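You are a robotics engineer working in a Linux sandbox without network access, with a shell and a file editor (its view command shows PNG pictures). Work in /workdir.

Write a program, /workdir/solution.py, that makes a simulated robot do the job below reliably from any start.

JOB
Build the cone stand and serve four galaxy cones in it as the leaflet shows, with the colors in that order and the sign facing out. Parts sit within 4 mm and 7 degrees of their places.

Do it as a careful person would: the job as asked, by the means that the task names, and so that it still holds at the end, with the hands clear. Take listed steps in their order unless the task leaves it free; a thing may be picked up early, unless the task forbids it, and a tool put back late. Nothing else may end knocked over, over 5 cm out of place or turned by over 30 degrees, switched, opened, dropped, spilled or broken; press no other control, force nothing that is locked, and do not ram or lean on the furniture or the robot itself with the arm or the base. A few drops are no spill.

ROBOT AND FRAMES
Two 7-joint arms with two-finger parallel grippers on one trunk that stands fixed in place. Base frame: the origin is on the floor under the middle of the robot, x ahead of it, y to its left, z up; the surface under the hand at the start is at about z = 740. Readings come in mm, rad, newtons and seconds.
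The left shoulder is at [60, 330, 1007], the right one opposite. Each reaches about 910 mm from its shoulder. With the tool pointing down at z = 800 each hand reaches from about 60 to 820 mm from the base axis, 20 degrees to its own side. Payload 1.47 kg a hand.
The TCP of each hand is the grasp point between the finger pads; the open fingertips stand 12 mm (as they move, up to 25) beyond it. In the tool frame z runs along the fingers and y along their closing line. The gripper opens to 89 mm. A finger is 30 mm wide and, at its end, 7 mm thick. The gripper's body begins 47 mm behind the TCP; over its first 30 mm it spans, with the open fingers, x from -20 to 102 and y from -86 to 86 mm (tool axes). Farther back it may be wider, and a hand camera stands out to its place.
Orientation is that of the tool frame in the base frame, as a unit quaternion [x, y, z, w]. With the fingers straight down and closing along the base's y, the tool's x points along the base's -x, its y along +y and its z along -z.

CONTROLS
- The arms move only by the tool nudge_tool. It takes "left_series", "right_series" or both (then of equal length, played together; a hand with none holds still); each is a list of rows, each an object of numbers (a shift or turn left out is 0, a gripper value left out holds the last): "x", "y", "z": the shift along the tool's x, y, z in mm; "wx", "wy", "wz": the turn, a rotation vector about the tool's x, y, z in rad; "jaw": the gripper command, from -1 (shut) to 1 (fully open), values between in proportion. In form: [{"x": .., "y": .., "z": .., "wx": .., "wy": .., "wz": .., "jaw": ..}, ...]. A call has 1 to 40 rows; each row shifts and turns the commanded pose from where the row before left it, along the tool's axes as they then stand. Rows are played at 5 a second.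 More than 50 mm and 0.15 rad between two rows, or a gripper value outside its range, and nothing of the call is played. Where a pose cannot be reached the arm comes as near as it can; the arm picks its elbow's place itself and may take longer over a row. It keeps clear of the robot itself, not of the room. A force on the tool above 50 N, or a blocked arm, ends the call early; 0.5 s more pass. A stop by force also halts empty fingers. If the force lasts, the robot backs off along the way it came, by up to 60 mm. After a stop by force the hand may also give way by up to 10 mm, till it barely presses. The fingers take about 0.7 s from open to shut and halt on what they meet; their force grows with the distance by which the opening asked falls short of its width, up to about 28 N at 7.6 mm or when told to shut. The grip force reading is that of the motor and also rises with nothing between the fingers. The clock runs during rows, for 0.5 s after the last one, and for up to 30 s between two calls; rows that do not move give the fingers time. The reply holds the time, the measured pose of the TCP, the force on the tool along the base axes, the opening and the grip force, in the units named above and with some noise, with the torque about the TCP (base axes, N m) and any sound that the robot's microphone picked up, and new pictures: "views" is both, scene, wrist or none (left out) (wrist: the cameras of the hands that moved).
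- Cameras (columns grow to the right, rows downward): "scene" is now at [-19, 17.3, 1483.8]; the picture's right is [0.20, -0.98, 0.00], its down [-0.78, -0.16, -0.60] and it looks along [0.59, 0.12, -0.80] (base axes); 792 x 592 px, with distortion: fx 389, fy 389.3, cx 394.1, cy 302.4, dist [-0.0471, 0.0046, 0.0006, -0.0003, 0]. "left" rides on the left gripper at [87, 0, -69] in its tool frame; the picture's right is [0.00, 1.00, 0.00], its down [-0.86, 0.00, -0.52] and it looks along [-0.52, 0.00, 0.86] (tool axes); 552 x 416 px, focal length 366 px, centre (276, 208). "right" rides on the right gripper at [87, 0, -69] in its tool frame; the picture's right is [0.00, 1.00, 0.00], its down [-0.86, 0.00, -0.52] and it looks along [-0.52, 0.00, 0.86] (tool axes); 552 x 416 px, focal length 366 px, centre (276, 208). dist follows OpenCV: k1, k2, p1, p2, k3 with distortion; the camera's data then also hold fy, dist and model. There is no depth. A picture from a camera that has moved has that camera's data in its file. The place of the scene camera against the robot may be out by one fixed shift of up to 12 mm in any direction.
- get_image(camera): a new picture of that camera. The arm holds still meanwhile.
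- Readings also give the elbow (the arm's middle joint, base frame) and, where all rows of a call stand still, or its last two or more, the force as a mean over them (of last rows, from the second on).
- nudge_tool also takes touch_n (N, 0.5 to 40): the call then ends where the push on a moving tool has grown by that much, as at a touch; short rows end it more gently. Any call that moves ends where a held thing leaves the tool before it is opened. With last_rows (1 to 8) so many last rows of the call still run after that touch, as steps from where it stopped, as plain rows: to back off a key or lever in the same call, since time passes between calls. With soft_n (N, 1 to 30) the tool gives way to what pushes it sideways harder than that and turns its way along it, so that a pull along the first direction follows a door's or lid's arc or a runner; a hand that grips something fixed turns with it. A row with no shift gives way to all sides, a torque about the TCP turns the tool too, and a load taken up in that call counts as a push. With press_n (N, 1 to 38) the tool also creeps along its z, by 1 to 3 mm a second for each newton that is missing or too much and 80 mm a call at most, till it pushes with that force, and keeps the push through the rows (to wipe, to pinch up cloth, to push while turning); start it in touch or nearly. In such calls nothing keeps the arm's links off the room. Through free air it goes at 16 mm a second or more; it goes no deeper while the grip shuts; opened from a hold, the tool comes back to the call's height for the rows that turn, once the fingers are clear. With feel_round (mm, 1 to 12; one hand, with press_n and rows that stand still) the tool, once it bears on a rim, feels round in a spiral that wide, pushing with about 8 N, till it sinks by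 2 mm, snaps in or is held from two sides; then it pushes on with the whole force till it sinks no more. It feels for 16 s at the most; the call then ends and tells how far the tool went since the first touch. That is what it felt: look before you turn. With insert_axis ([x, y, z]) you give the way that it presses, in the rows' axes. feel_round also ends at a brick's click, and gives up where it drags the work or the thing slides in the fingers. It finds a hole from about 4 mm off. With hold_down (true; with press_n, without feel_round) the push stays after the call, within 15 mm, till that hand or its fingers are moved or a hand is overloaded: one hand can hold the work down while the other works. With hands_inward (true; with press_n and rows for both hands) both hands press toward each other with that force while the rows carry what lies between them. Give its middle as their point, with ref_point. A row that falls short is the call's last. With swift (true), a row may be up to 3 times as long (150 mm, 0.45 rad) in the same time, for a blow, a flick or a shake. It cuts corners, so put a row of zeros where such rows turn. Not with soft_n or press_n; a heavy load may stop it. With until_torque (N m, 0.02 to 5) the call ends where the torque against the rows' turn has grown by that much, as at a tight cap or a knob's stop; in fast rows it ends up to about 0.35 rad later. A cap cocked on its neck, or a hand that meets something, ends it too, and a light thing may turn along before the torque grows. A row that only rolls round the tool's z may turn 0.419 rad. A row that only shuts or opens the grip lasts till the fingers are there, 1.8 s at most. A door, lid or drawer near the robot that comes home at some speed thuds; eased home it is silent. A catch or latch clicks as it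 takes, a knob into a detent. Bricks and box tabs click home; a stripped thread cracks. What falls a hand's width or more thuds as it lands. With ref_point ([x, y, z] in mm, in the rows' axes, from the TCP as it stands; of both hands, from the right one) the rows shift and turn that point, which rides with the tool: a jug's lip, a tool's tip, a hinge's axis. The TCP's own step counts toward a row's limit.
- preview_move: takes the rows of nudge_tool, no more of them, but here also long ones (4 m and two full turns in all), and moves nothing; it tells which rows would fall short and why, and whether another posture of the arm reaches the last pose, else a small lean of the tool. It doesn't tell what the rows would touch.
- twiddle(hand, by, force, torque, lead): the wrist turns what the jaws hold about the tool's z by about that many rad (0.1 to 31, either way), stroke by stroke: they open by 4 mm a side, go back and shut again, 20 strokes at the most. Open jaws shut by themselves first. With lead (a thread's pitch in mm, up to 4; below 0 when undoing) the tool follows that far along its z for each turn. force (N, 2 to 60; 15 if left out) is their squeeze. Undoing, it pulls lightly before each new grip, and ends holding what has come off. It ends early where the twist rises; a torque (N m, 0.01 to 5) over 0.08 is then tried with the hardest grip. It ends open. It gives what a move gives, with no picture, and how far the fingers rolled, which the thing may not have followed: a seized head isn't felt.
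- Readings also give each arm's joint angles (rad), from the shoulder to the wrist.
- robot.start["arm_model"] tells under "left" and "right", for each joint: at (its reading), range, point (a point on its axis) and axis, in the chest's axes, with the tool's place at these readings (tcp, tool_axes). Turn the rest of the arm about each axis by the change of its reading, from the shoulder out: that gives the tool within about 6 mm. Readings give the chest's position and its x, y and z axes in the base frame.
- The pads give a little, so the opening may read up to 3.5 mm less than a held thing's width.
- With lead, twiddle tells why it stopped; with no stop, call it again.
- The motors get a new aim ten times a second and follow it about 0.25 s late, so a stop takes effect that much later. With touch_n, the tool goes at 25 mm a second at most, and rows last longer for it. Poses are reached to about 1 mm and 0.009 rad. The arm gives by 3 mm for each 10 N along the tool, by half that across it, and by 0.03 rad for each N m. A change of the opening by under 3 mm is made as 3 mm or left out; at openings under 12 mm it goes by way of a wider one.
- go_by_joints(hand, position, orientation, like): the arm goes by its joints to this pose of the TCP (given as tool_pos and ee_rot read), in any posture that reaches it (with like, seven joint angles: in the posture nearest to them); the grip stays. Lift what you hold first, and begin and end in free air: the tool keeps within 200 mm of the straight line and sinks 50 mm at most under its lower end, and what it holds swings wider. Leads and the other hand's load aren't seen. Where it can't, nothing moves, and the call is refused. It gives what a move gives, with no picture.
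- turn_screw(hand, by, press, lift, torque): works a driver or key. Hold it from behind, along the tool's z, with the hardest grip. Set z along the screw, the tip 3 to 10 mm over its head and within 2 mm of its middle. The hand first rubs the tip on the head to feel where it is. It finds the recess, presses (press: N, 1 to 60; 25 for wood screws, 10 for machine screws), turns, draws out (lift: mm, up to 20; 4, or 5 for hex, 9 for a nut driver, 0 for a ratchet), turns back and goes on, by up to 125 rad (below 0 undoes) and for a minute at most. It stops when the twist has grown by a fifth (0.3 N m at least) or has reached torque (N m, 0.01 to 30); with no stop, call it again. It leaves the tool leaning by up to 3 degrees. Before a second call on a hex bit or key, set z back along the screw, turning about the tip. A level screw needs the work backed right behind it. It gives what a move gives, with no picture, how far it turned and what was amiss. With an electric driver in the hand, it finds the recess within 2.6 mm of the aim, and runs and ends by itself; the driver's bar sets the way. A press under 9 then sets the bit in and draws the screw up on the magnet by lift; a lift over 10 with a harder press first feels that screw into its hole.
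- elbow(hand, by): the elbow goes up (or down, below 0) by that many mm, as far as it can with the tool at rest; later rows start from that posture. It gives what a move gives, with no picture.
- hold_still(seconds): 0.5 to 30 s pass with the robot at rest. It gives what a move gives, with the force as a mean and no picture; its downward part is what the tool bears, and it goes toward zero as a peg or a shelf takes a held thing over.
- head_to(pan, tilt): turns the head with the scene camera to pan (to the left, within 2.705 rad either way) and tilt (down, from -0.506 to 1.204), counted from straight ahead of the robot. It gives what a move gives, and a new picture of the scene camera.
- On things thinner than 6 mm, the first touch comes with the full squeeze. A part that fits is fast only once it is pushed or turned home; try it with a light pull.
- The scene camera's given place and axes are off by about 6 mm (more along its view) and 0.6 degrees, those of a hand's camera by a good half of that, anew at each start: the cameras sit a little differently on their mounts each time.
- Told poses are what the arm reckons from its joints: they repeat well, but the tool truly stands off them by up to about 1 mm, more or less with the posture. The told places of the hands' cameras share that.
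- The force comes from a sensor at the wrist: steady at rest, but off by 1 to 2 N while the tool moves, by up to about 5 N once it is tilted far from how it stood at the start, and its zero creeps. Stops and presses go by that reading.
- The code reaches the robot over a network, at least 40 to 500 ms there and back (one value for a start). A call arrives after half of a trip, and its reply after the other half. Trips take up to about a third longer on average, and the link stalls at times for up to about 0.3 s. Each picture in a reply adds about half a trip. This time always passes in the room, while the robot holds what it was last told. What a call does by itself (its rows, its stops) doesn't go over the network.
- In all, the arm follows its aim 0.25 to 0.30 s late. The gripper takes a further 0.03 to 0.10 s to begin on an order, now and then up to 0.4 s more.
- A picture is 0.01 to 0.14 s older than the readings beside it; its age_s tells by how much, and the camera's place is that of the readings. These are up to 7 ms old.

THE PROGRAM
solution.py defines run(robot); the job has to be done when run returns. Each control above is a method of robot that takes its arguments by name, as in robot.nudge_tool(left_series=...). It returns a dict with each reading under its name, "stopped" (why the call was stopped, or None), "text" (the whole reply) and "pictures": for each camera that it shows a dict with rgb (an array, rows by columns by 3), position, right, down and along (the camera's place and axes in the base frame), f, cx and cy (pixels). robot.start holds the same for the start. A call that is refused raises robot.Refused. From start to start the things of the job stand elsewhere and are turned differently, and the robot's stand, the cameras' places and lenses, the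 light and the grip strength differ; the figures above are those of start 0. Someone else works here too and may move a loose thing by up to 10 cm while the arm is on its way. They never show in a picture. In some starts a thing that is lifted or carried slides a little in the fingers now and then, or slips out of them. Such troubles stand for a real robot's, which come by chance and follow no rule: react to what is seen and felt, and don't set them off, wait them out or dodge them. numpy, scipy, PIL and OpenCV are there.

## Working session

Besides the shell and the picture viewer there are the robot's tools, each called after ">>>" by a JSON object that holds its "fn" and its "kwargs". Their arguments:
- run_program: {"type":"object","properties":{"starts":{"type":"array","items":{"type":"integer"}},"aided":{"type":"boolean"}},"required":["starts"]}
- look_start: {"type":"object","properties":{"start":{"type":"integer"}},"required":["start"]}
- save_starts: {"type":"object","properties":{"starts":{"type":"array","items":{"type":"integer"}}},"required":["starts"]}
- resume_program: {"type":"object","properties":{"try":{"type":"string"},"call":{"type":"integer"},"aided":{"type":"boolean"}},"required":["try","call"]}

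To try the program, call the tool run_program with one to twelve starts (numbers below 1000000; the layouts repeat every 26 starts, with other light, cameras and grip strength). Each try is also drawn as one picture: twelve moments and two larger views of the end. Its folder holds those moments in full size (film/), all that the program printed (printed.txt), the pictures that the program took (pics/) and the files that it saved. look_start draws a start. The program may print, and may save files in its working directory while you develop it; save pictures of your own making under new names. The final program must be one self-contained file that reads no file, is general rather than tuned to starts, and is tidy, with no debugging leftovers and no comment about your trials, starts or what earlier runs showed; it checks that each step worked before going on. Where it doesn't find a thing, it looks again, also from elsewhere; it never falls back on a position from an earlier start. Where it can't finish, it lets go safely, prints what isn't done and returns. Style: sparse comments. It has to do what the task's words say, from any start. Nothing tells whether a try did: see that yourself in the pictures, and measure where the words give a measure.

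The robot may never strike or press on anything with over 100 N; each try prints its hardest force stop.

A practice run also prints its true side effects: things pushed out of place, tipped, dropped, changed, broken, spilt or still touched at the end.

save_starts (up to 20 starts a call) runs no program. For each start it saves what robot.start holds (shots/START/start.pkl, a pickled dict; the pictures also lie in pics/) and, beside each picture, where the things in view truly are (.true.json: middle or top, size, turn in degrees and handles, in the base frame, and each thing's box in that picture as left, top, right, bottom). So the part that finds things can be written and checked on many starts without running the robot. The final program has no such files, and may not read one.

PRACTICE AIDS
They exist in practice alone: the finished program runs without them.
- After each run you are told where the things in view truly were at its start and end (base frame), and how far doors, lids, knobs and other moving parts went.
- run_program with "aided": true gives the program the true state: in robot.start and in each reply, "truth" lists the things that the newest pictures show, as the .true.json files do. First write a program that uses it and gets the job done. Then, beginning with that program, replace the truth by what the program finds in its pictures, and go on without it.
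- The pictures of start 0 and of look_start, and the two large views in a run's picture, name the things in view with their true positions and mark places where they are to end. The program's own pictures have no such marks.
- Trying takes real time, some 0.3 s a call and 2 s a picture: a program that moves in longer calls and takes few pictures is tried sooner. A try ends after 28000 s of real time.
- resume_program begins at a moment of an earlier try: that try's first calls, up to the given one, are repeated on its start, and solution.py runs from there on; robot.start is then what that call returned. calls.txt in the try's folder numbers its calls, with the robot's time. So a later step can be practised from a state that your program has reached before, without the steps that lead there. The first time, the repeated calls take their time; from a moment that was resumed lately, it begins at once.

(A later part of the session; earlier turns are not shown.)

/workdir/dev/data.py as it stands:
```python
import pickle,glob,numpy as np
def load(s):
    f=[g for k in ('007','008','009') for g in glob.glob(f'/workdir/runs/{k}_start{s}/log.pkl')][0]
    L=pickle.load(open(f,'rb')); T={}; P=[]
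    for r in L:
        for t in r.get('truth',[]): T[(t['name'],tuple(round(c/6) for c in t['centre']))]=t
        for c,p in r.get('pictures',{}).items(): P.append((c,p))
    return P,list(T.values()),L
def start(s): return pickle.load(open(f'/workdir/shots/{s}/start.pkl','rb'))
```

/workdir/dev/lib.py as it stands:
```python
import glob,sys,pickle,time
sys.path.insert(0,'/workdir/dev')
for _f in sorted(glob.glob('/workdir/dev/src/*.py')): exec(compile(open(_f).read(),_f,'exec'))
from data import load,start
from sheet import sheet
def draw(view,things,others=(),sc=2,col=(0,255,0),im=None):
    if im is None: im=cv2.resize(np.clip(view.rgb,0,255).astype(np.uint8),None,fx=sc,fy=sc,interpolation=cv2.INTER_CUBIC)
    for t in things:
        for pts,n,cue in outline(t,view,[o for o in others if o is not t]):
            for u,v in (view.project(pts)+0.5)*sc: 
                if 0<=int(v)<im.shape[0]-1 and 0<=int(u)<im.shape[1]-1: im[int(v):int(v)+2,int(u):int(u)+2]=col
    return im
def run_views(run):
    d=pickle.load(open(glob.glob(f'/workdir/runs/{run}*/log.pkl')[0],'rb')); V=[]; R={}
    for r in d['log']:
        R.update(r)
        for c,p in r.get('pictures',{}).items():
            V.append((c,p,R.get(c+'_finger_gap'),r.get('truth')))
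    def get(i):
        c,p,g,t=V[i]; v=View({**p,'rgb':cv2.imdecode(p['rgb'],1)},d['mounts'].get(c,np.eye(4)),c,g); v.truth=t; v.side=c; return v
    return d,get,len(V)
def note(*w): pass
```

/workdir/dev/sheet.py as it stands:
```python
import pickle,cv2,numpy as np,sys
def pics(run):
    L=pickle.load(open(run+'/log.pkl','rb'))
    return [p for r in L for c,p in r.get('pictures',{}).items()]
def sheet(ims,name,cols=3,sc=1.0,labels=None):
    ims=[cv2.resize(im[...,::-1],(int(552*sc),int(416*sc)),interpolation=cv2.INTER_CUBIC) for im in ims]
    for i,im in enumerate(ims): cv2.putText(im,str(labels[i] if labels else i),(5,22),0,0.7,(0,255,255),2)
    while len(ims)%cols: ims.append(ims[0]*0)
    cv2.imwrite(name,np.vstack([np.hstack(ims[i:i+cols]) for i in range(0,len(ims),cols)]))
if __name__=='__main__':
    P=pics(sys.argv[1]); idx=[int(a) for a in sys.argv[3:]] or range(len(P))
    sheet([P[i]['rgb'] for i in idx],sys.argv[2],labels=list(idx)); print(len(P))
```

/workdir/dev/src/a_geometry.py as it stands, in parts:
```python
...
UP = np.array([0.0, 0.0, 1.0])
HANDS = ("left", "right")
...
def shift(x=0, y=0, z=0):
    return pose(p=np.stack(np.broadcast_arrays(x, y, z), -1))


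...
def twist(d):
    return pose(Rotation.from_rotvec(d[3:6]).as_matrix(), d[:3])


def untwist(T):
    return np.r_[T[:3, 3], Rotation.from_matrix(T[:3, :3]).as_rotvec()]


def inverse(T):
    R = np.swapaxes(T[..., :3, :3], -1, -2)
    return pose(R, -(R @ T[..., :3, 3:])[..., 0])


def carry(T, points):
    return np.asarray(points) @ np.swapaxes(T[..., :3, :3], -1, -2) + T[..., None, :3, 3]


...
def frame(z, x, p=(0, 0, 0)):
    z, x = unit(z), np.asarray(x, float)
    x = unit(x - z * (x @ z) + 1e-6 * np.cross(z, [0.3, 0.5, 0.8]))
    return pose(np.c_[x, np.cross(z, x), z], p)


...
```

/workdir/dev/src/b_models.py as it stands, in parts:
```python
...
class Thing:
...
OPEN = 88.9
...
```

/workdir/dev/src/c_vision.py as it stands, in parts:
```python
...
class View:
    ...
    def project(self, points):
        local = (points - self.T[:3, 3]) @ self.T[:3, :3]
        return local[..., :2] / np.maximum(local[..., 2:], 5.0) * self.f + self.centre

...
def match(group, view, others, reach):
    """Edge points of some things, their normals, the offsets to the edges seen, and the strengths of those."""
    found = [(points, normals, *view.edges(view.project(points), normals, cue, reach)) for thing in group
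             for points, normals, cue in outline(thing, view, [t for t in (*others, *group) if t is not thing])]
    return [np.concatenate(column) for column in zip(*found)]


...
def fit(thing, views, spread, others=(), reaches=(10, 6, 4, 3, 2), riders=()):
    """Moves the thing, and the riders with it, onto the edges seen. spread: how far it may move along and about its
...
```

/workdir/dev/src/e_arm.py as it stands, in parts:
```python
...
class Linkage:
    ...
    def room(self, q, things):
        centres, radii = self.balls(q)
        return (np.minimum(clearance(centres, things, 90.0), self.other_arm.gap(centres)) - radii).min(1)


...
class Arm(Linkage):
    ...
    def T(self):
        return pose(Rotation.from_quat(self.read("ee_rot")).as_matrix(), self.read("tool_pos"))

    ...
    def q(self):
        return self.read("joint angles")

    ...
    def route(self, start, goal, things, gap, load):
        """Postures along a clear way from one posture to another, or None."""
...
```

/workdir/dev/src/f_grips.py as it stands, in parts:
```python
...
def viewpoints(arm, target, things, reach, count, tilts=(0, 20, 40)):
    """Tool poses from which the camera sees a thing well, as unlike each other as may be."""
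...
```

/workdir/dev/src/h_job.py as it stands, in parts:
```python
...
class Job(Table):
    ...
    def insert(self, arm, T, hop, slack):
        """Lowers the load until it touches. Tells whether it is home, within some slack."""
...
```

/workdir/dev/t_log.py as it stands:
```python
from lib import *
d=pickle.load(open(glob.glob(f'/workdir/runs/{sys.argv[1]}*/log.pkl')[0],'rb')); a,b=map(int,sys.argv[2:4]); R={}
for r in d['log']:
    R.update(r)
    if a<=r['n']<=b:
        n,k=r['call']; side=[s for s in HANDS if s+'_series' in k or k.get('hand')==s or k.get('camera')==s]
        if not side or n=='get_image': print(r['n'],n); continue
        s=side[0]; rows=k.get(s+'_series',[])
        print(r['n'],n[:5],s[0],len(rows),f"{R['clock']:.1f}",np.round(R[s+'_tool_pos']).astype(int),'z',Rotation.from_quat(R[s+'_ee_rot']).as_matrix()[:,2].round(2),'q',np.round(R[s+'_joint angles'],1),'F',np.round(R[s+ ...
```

View /tmp/a.png

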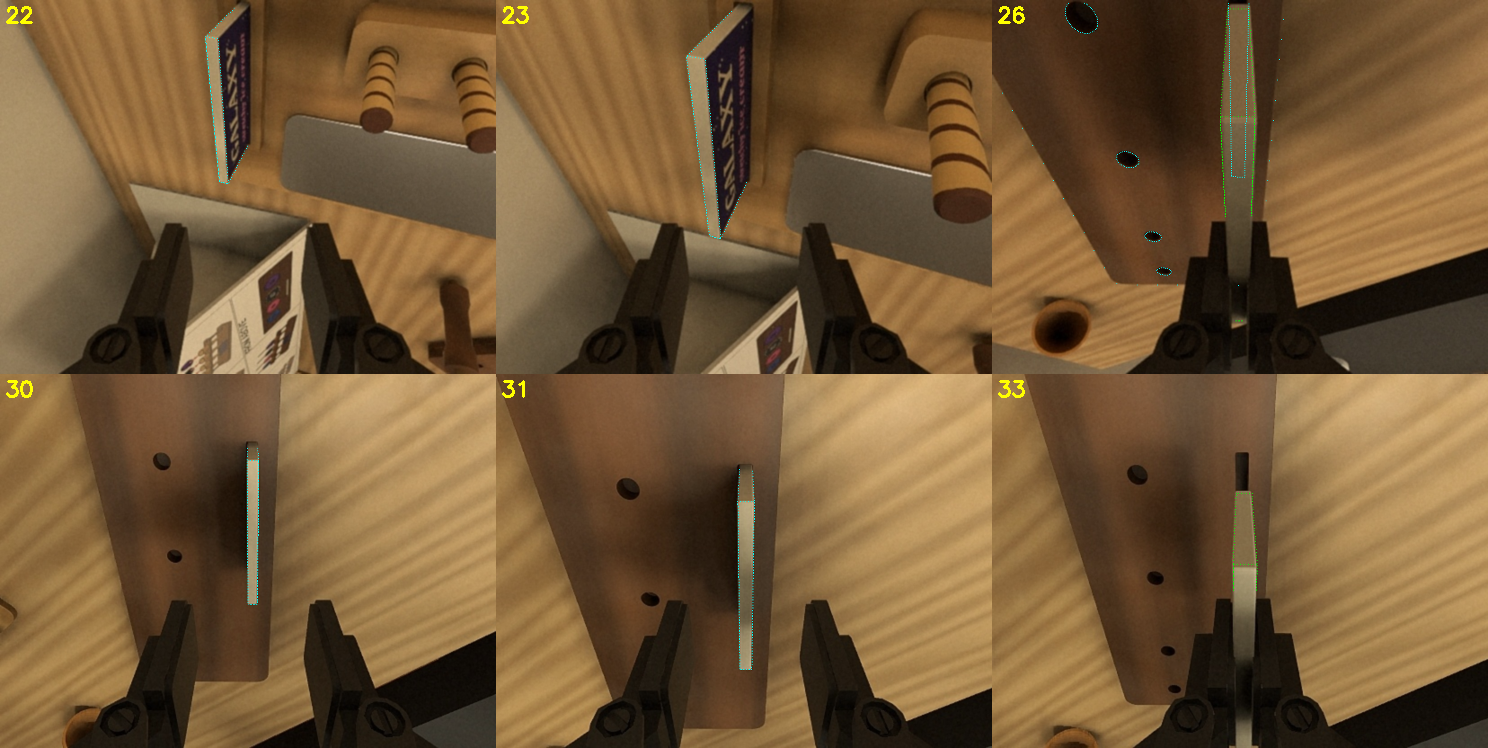

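```bash
cd /workdir/dev; export OMP_NUM_THREADS=1 OPENBLAS_NUM_THREADS=1; python3 - <<'E'
import pickle,glob,collections
from lib import *
S=collections.defaultdict(set)
for f in sorted(glob.glob('/workdir/runs/0[23]*/log.pkl'))[-14:]:
    d=pickle.load(open(f,'rb'))
    for r in d['log'][:70]:
        for x in r.get('truth') or []: S[x['name'].split()[-1]].add(tuple(x['size']))
    print(f.split('/')[-2],*[f"{s[0]}{np.r_[untwist(m)[:3],np.degrees(untwist(m)[3:])].round(1).tolist()}" for s,m in d['mounts'].items()])
print(dict(S))
E
for r in 025_start0 025_start1 026_start29 030_start2 030_start29 030_start32; do echo $r; grep -E "renew (sign|pillar|rail)" ../runs/$r/notes.txt | sed -E 's/.*renew ([a-z]+) .*deg ([0-9.]+) err(.*) tilt.*/\1\3/' | tr -d ' ' | head -11 | tr '\n' ' '; echo; done
```

```text
024_start1 l[1.1, 0.6, 0.2, -0.1, 0.6, 0.4] r[-2.4, -2.7, 0.1, -0.1, -0.3, 0.1]
025_start0 l[0.5, 3.2, -1.4, 0.3, 0.0, 0.0] r[-3.3, -1.4, 3.3, -0.0, 0.1, -0.3]
025_start1 l[1.0, 0.5, 0.3, -0.1, 0.6, 0.4] r[-2.7, -2.6, 0.1, -0.1, -0.3, 0.0]
026_start29 l[0.4, -1.3, -0.7, -0.4, 0.4, -0.2] r[3.9, -2.4, 1.8, 0.3, 0.0, 0.1]
026_start32 l[-0.8, -0.6, -1.3, 0.1, -0.2, -0.0] r[-0.3, -0.9, 3.2, -0.6, 0.2, 0.1]
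027_start32 l[-0.8, -0.6, -1.3, 0.1, -0.2, -0.0] r[-0.3, -0.9, 3.2, -0.6, 0.2, 0.1]
028_start32 l[-0.8, -0.6, -1.3, 0.1, -0.2, -0.0] r[-0.3, -0.9, 3.2, -0.6, 0.2, 0.1]
029_start2 l[0.0, 0.0, 0.0, 0.0, 0.0, 0.0] r[0.0, 0.0, 0.0, 0.0, 0.0, 0.0]
029_start29 l[0.0, 0.0, 0.0, 0.0, 0.0, 0.0] r[0.0, 0.0, 0.0, 0.0, 0.0, 0.0]
029_start32 l[0.0, 0.0, 0.0, 0.0, 0.0, 0.0] r[0.0, 0.0, 0.0, 0.0, 0.0, 0.0]
030_start2 l[0.6, 3.0, 6.0, 0.2, 0.3, -0.1] r[3.3, 1.3, 0.2, -0.2, 0.3, -0.3]
030_start29 l[1.1, -1.5, -0.7, -0.4, 0.3, -0.1] r[3.8, -2.7, 1.7, 0.3, 0.0, 0.1]
030_start32 l[-0.7, -0.4, -1.5, 0.1, -0.1, -0.1] r[-0.1, -1.0, 3.4, -0.6, 0.1, 0.1]
031_start32 l[-0.8, -0.6, -1.3, 0.1, -0.2, -0.0] r[-0.3, -0.9, 3.2, -0.6, 0.2, 0.1]
{'base': {(340.0, 116.0, 18.0)}, 'sign': {(90.0, 6.0, 52.0)}, 'pillar': {(22.0, 22.0, 84.0)}, 'rail': {(330.0, 54.0, 8.0)}, 'cone': {(51.0, 51.0, 115.0)}, 'ball': {(54.0, 54.0, 45.0)}, 'roll': {(11.0, 11.0, 75.0)}}
025_start0
sign[-0.8,0.5,-0.7] sign[-0.7,1.0,-1.2] pillar[-0.3,0.2,0.2] pillar[-0.4,0.0,-0.2] pillar[-0.7,0.3,-0.3] pillar[-0.1,0.1,0.6] pillar[-0.2,0.1,-0.1] pillar[-0.8,0.2,-1.3] rail[0.4,1.1,-0.3] rail[0.5,1.2,-0.5] rail[0.2,1.0,-0.6] 
025_start1
sign[1.0,-0.5,0.5] sign[0.9,-0.6,0.6] sign[0.2,-1.4,0.3] sign[0.8,-1.4,0.0] sign[0.8,-1.5,0.1] sign[0.8,-1.2,-0.4] pillar[0.8,-0.5,-0.5] pillar[0.9,-0.5,-0.4] pillar[0.6,-0.3,-0.8] pillar[0.8,1.4,-0.0] pillar[1.0,1.2,0.6] 
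026_start29
sign[-0.0,0.3,-0.7] sign[0.0,0.3,-0.5] sign[-1.4,1.1,-3.7] pillar[-0.6,-0.2,0.1] pillar[-0.9,-0.0,-0.9] pillar[0.1,0.5,0.5] pillar[-0.7,-0.4,-0.0] pillar[-0.6,-0.3,0.4] pillar[-0.5,-1.0,0.3] rail[-0.6,0.2,0.2] rail[-0.7,0.3,0.1] 
030_start2
sign[-0.9,0.4,-0.8] sign[-0.8,0.2,-0.9] sign[-1.1,-0.1,-0.3] pillar[-0.7,-0.2,0.5] pillar[-0.7,-0.2,-0.1] pillar[-1.0,-0.9,-1.3] pillar[-1.5,0.4,-0.1] pillar[-1.6,0.3,-0.5] pillar[-1.5,-1.0,0.2] rail[-0.4,0.5,-0.1] rail[-0.5,0.6,-0.6] 
030_start29
sign[0.3,0.3,-0.2] sign[-0.0,0.2,-0.7] sign[-0.6,-0.1,0.3] pillar[-0.7,-0.7,-0.1] pillar[-0.7,-0.7,-0.1] pillar[-0.0,-0.4,0.1] pillar[-0.4,-0.0,-0.1] pillar[-0.1,-0.1,0.7] pillar[-0.2,-0.3,0.1] rail[-0.4,-0.0,0.1] rail[-0.3,-0.0,0.0] 
030_start32
sign[3.1,1.4,-1.2] sign[3.2,1.6,-1.4] sign[-0.4,2.1,-5.5] sign[-1.8,1.1,-3.0] sign[-1.0,0.7,-1.6] sign[0.6,-0.2,0.1] pillar[1.4,0.9,-1.3] pillar[1.5,0.6,-0.8] pillar[1.0,1.2,0.0] pillar[1.5,0.7,-1.0] pillar[1.6,0.6,-0.0] 
```

```bash
cd /workdir/dev; export OMP_NUM_THREADS=1 OPENBLAS_NUM_THREADS=1; cat > t_cal3.py <<'E'
from lib import *
import multiprocessing as mp
def sights_of(base,views,others=()):
    S=[]
    for view in views:
        seen,share,count=fit(base,[view],(8,8,8,1.5,1.5,2),others,reaches=(14,10,6,4,3,2))
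        if share>0.6 and count>250:
            p,n,o,s=match([seen],view,others,2); g=s>0.25
            S.append((view,carry(inverse(seen.T),p[g]),n[g],((view.project(p)*n).sum(1)+o)[g]))
    return S
def solve(base,sights,fs):
    spread=np.r_[5,5,0.5,1e-3,1e-3,0.05,3,3,6,[0.01]*3,0.5,fs,([0.4]*3+[6e-4]*3)*len(sights)]
    def errors(x):
        d,out=x*spread,[x]
        for i,(view,local,normals,target) in enumerate(sights):
            camera=view.told@twist(d[14+6*i:20+6*i])@twist(d[6:12])
            P=carry(inverse(camera)@base.T@twist(d[:6]),local)
            miss=((P[:,:2]/P[:,2:]*view.f*(1+d[13])+view.centre)*normals).sum(1)+d[12]-target
            out.append(miss/np.sqrt(1+np.abs(miss)/0.5)/0.6)
        return np.concatenate(out)
    r=least_squares(errors,np.zeros(len(spread))); d=r.x*spread
    return f'm{d[6:9].round(1).tolist()}{np.degrees(d[9:12]).round(2).tolist()} bz{(base.T@twist(d[:6]))[2,3]:.1f} bias{d[12]:.2f} f{100*d[13]:.2f}% cost{r.cost:.0f}'
def one(run):
    d,get,n=run_views(run); base=[Thing(*w) for w in d['world'] if w[0]=='base'][0]; base.T=frame(UP,base.T[:3,0],[*base.p[:2],749]); o=run
    V=[get(i) for i in range(1,45)]
    for side in HANDS:
        S=sights_of(base,[v for v in V[:21] if v.side==side])
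        o+=f'\n {side} {len(S)} '+solve(base,S,1e-6)+' | '+solve(base,S,0.02)
    return o
if __name__=='__main__':
    for o in mp.Pool(2).imap(one,sys.argv[1:]): print(o,flush=True)
E
python3 t_cal3.py 030_start32 030_start2 030_start29 025_start0 025_start1
```

```text
030_start32
 left 6 m[-0.8, -0.4, -1.3][0.1, -0.12, -0.07] bz749.5 bias-0.09 f0.00% cost294 | m[-0.9, -0.5, -2.1][0.09, -0.11, -0.08] bz749.4 bias-0.09 f0.25% cost294
 right 6 m[-0.2, -0.8, 3.3][-0.57, 0.15, 0.13] bz749.4 bias-0.24 f0.00% cost218 | m[-0.0, -1.0, 1.7][-0.6, 0.11, 0.16] bz749.3 bias-0.25 f0.55% cost215
030_start2
 left 7 m[0.2, 3.2, 6.0][0.23, 0.38, -0.14] bz749.0 bias-0.08 f0.00% cost257 | m[0.1, 3.1, 4.3][0.22, 0.41, -0.16] bz748.9 bias-0.09 f0.52% cost255
 right 5 m[3.5, 1.3, 0.2][-0.2, 0.3, -0.3] bz748.9 bias-0.23 f0.00% cost144 | m[3.5, 1.2, -0.2][-0.2, 0.29, -0.29] bz748.9 bias-0.23 f0.13% cost144
030_start29
 left 6 m[1.3, -1.5, -0.6][-0.39, 0.25, -0.06] bz749.3 bias-0.13 f0.00% cost268 | m[1.2, -1.6, -2.3][-0.41, 0.26, -0.07] bz749.2 bias-0.14 f0.52% cost267
 right 6 m[3.7, -2.6, 1.7][0.35, 0.05, 0.04] bz749.2 bias-0.27 f0.00% cost138 | m[3.7, -2.6, 1.2][0.33, 0.05, 0.05] bz749.2 bias-0.27 f0.17% cost138
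025_start0
 left 5 m[-1.0, 3.2, -1.4][0.33, 0.25, -0.07] bz749.1 bias-0.16 f0.00% cost188 | m[-1.0, 3.1, -2.2][0.32, 0.25, -0.08] bz749.1 bias-0.16 f0.25% cost188
 right 6 m[-3.3, -1.3, 3.3][-0.01, 0.14, -0.25] bz749.3 bias-0.06 f0.00% cost202 | m[-3.3, -1.3, 2.4][-0.02, 0.14, -0.25] bz749.3 bias-0.06 f0.27% cost202
025_start1
 left 6 m[0.9, 0.2, 0.8][-0.1, 0.63, 0.44] bz749.4 bias-0.05 f0.00% cost183 | m[0.9, 0.1, -0.4][-0.12, 0.63, 0.43] bz749.4 bias-0.05 f0.36% cost182
 right 6 m[-2.6, -2.7, 0.1][-0.14, -0.31, 0.04] bz749.7 bias-0.20 f-0.00% cost211 | m[-2.6, -2.7, 0.3][-0.13, -0.31, 0.04] bz749.7 bias-0.20 f-0.04% cost211
```

```bash
cd /workdir/dev; export OMP_NUM_THREADS=1 OPENBLAS_NUM_THREADS=1; python3 t_log.py 030_start32 555 580 | cut -c1-170 | grep -v "hold_still\|get_image"; cat > /tmp/t3.py <<'E'
import sys; sys.path.insert(0,'/workdir/dev')
from lib import *
d=pickle.load(open('/workdir/runs/030_start32/log.pkl','rb')); R={}
for r in d['log']: R.update(r)
class Rb: start=start(6)
W=[Thing(*w) for w in d['world']]
a=Arm(Rb,'right',R); spot=Thing('ball',shift(*a.T[:2,3],770)); print(a.T[:3,3],a.q)
for s in HANDS:
    b=Arm(Rb,s,R); P=viewpoints(b,spot,W,400,2); print(s,len(P),[p[:3,3].round() for p in P],b.room(b.q[None],W))
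    for T in P: print(b.route(b.q,b.solve(T)[0][0],W,OPEN,None) is not None)
E
python3 /tmp/t3.py
```

```text
555 nudge l 3 840.1 [476   8 862] z [-0.54 -0.03 -0.84] q [-2.3 -0.8  2.6  1.3  0.6  1.7  0.3] F [0 0 1] g 88.9 
556 nudge l 24 846.0 [ 427   57 1065] z [ 0.36 -0.36 -0.86] q [-1.5  0.7  2.3  2.4 -0.7  0.8  0.4] F [ 0 -1  1] g 88.9 
557 elbow l 0 847.5 [ 427   57 1066] z [ 0.36 -0.36 -0.86] q [-2.2  0.5  2.8  2.4 -0.1  0.7 -0.1] F [-1  0  1] g 88.9 
560 nudge l 19 853.3 [ 334  -65 1028] z [ 0.45 -0.06 -0.89] q [-1.5  0.2  2.6  2.2 -0.6  1.  -0.2] F [0 0 0] g 88.9 
563 nudge l 32 867.3 [ 262  640 1098] z [-0.01 -0.   -1.  ] q [-2.7  0.8  2.2  2.  -0.6  1.7  0.6] F [ 0 -1  0] g 88.9 
564 elbow l 0 868.3 [ 263  640 1098] z [-0. -0. -1.] q [-3.   0.6  2.3  2.  -0.4  1.6  0.5] F [0 0 1] g 88.9 
565 nudge l 1 869.1 [ 260  639 1100] z [-0.01 -0.   -1.  ] q [-2.9  0.6  2.3  2.  -0.5  1.6  0.5] F [ 0 -1  1] g 88.9 
566 nudge l 1 869.9 [ 260  640 1100] z [ 0.  0. -1.] q [-2.9  0.7  2.3  2.  -0.5  1.6  0.5] F [0 0 1] g 88.9 
567 nudge l 1 870.7 [ 260  640 1101] z [ 0.  0. -1.] q [-2.9  0.7  2.3  2.  -0.5  1.6  0.5] F [ 0 -1  1] g 88.9 
568 nudge r 3 872.3 [ 260 -640 1100] z [-0.   -0.01 -1.  ] q [-0.3 -0.4 -0.5  2.  -0.2  1.5  0.3] F [0 0 0] g 64.0 
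569 nudge r 26 879.0 [472   7 860] z [-0.55 -0.02 -0.84] q [0.5 0.8 0.1 1.3 0.2 1.6 0.5] F [0 0 0] g 64.0 
570 nudge r 1 879.9 [471   7 860] z [-0.55 -0.03 -0.84] q [0.5 0.8 0.1 1.3 0.2 1.6 0.5] F [0 0 0] g 64.0 
571 nudge r 1 880.6 [472   7 858] z [-0.55 -0.03 -0.84] q [0.5 0.8 0.1 1.3 0.2 1.6 0.5] F [0 0 0] g 64.0 
572 nudge r 1 881.5 [472   8 860] z [-0.55 -0.03 -0.84] q [0.5 0.8 0.1 1.3 0.2 1.6 0.5] F [0 1 0] g 64.0 
575 nudge r 26 889.1 [ 260 -640 1098] z [ 0. -0. -1.] q [-0.3 -0.4 -0.5  2.  -0.2  1.5  0.2] F [0 0 0] g 64.0 
576 nudge l 3 890.3 [ 260  640 1101] z [ 0.  0. -1.] q [-2.9  0.7  2.3  2.  -0.5  1.6  0.5] F [0 0 1] g 88.9 
[ 259.1 -640.2 1098.4] [-0.339 -0.435 -0.511  2.023 -0.206  1.503  0.248]
left 2 [array([ 259., -397.,  951.]), array([ 344., -456.,  996.])] [20.]
True
True
right 2 [array([ 209., -591., 1065.]), array([ 331., -498., 1028.])] [20.]
True
True
```

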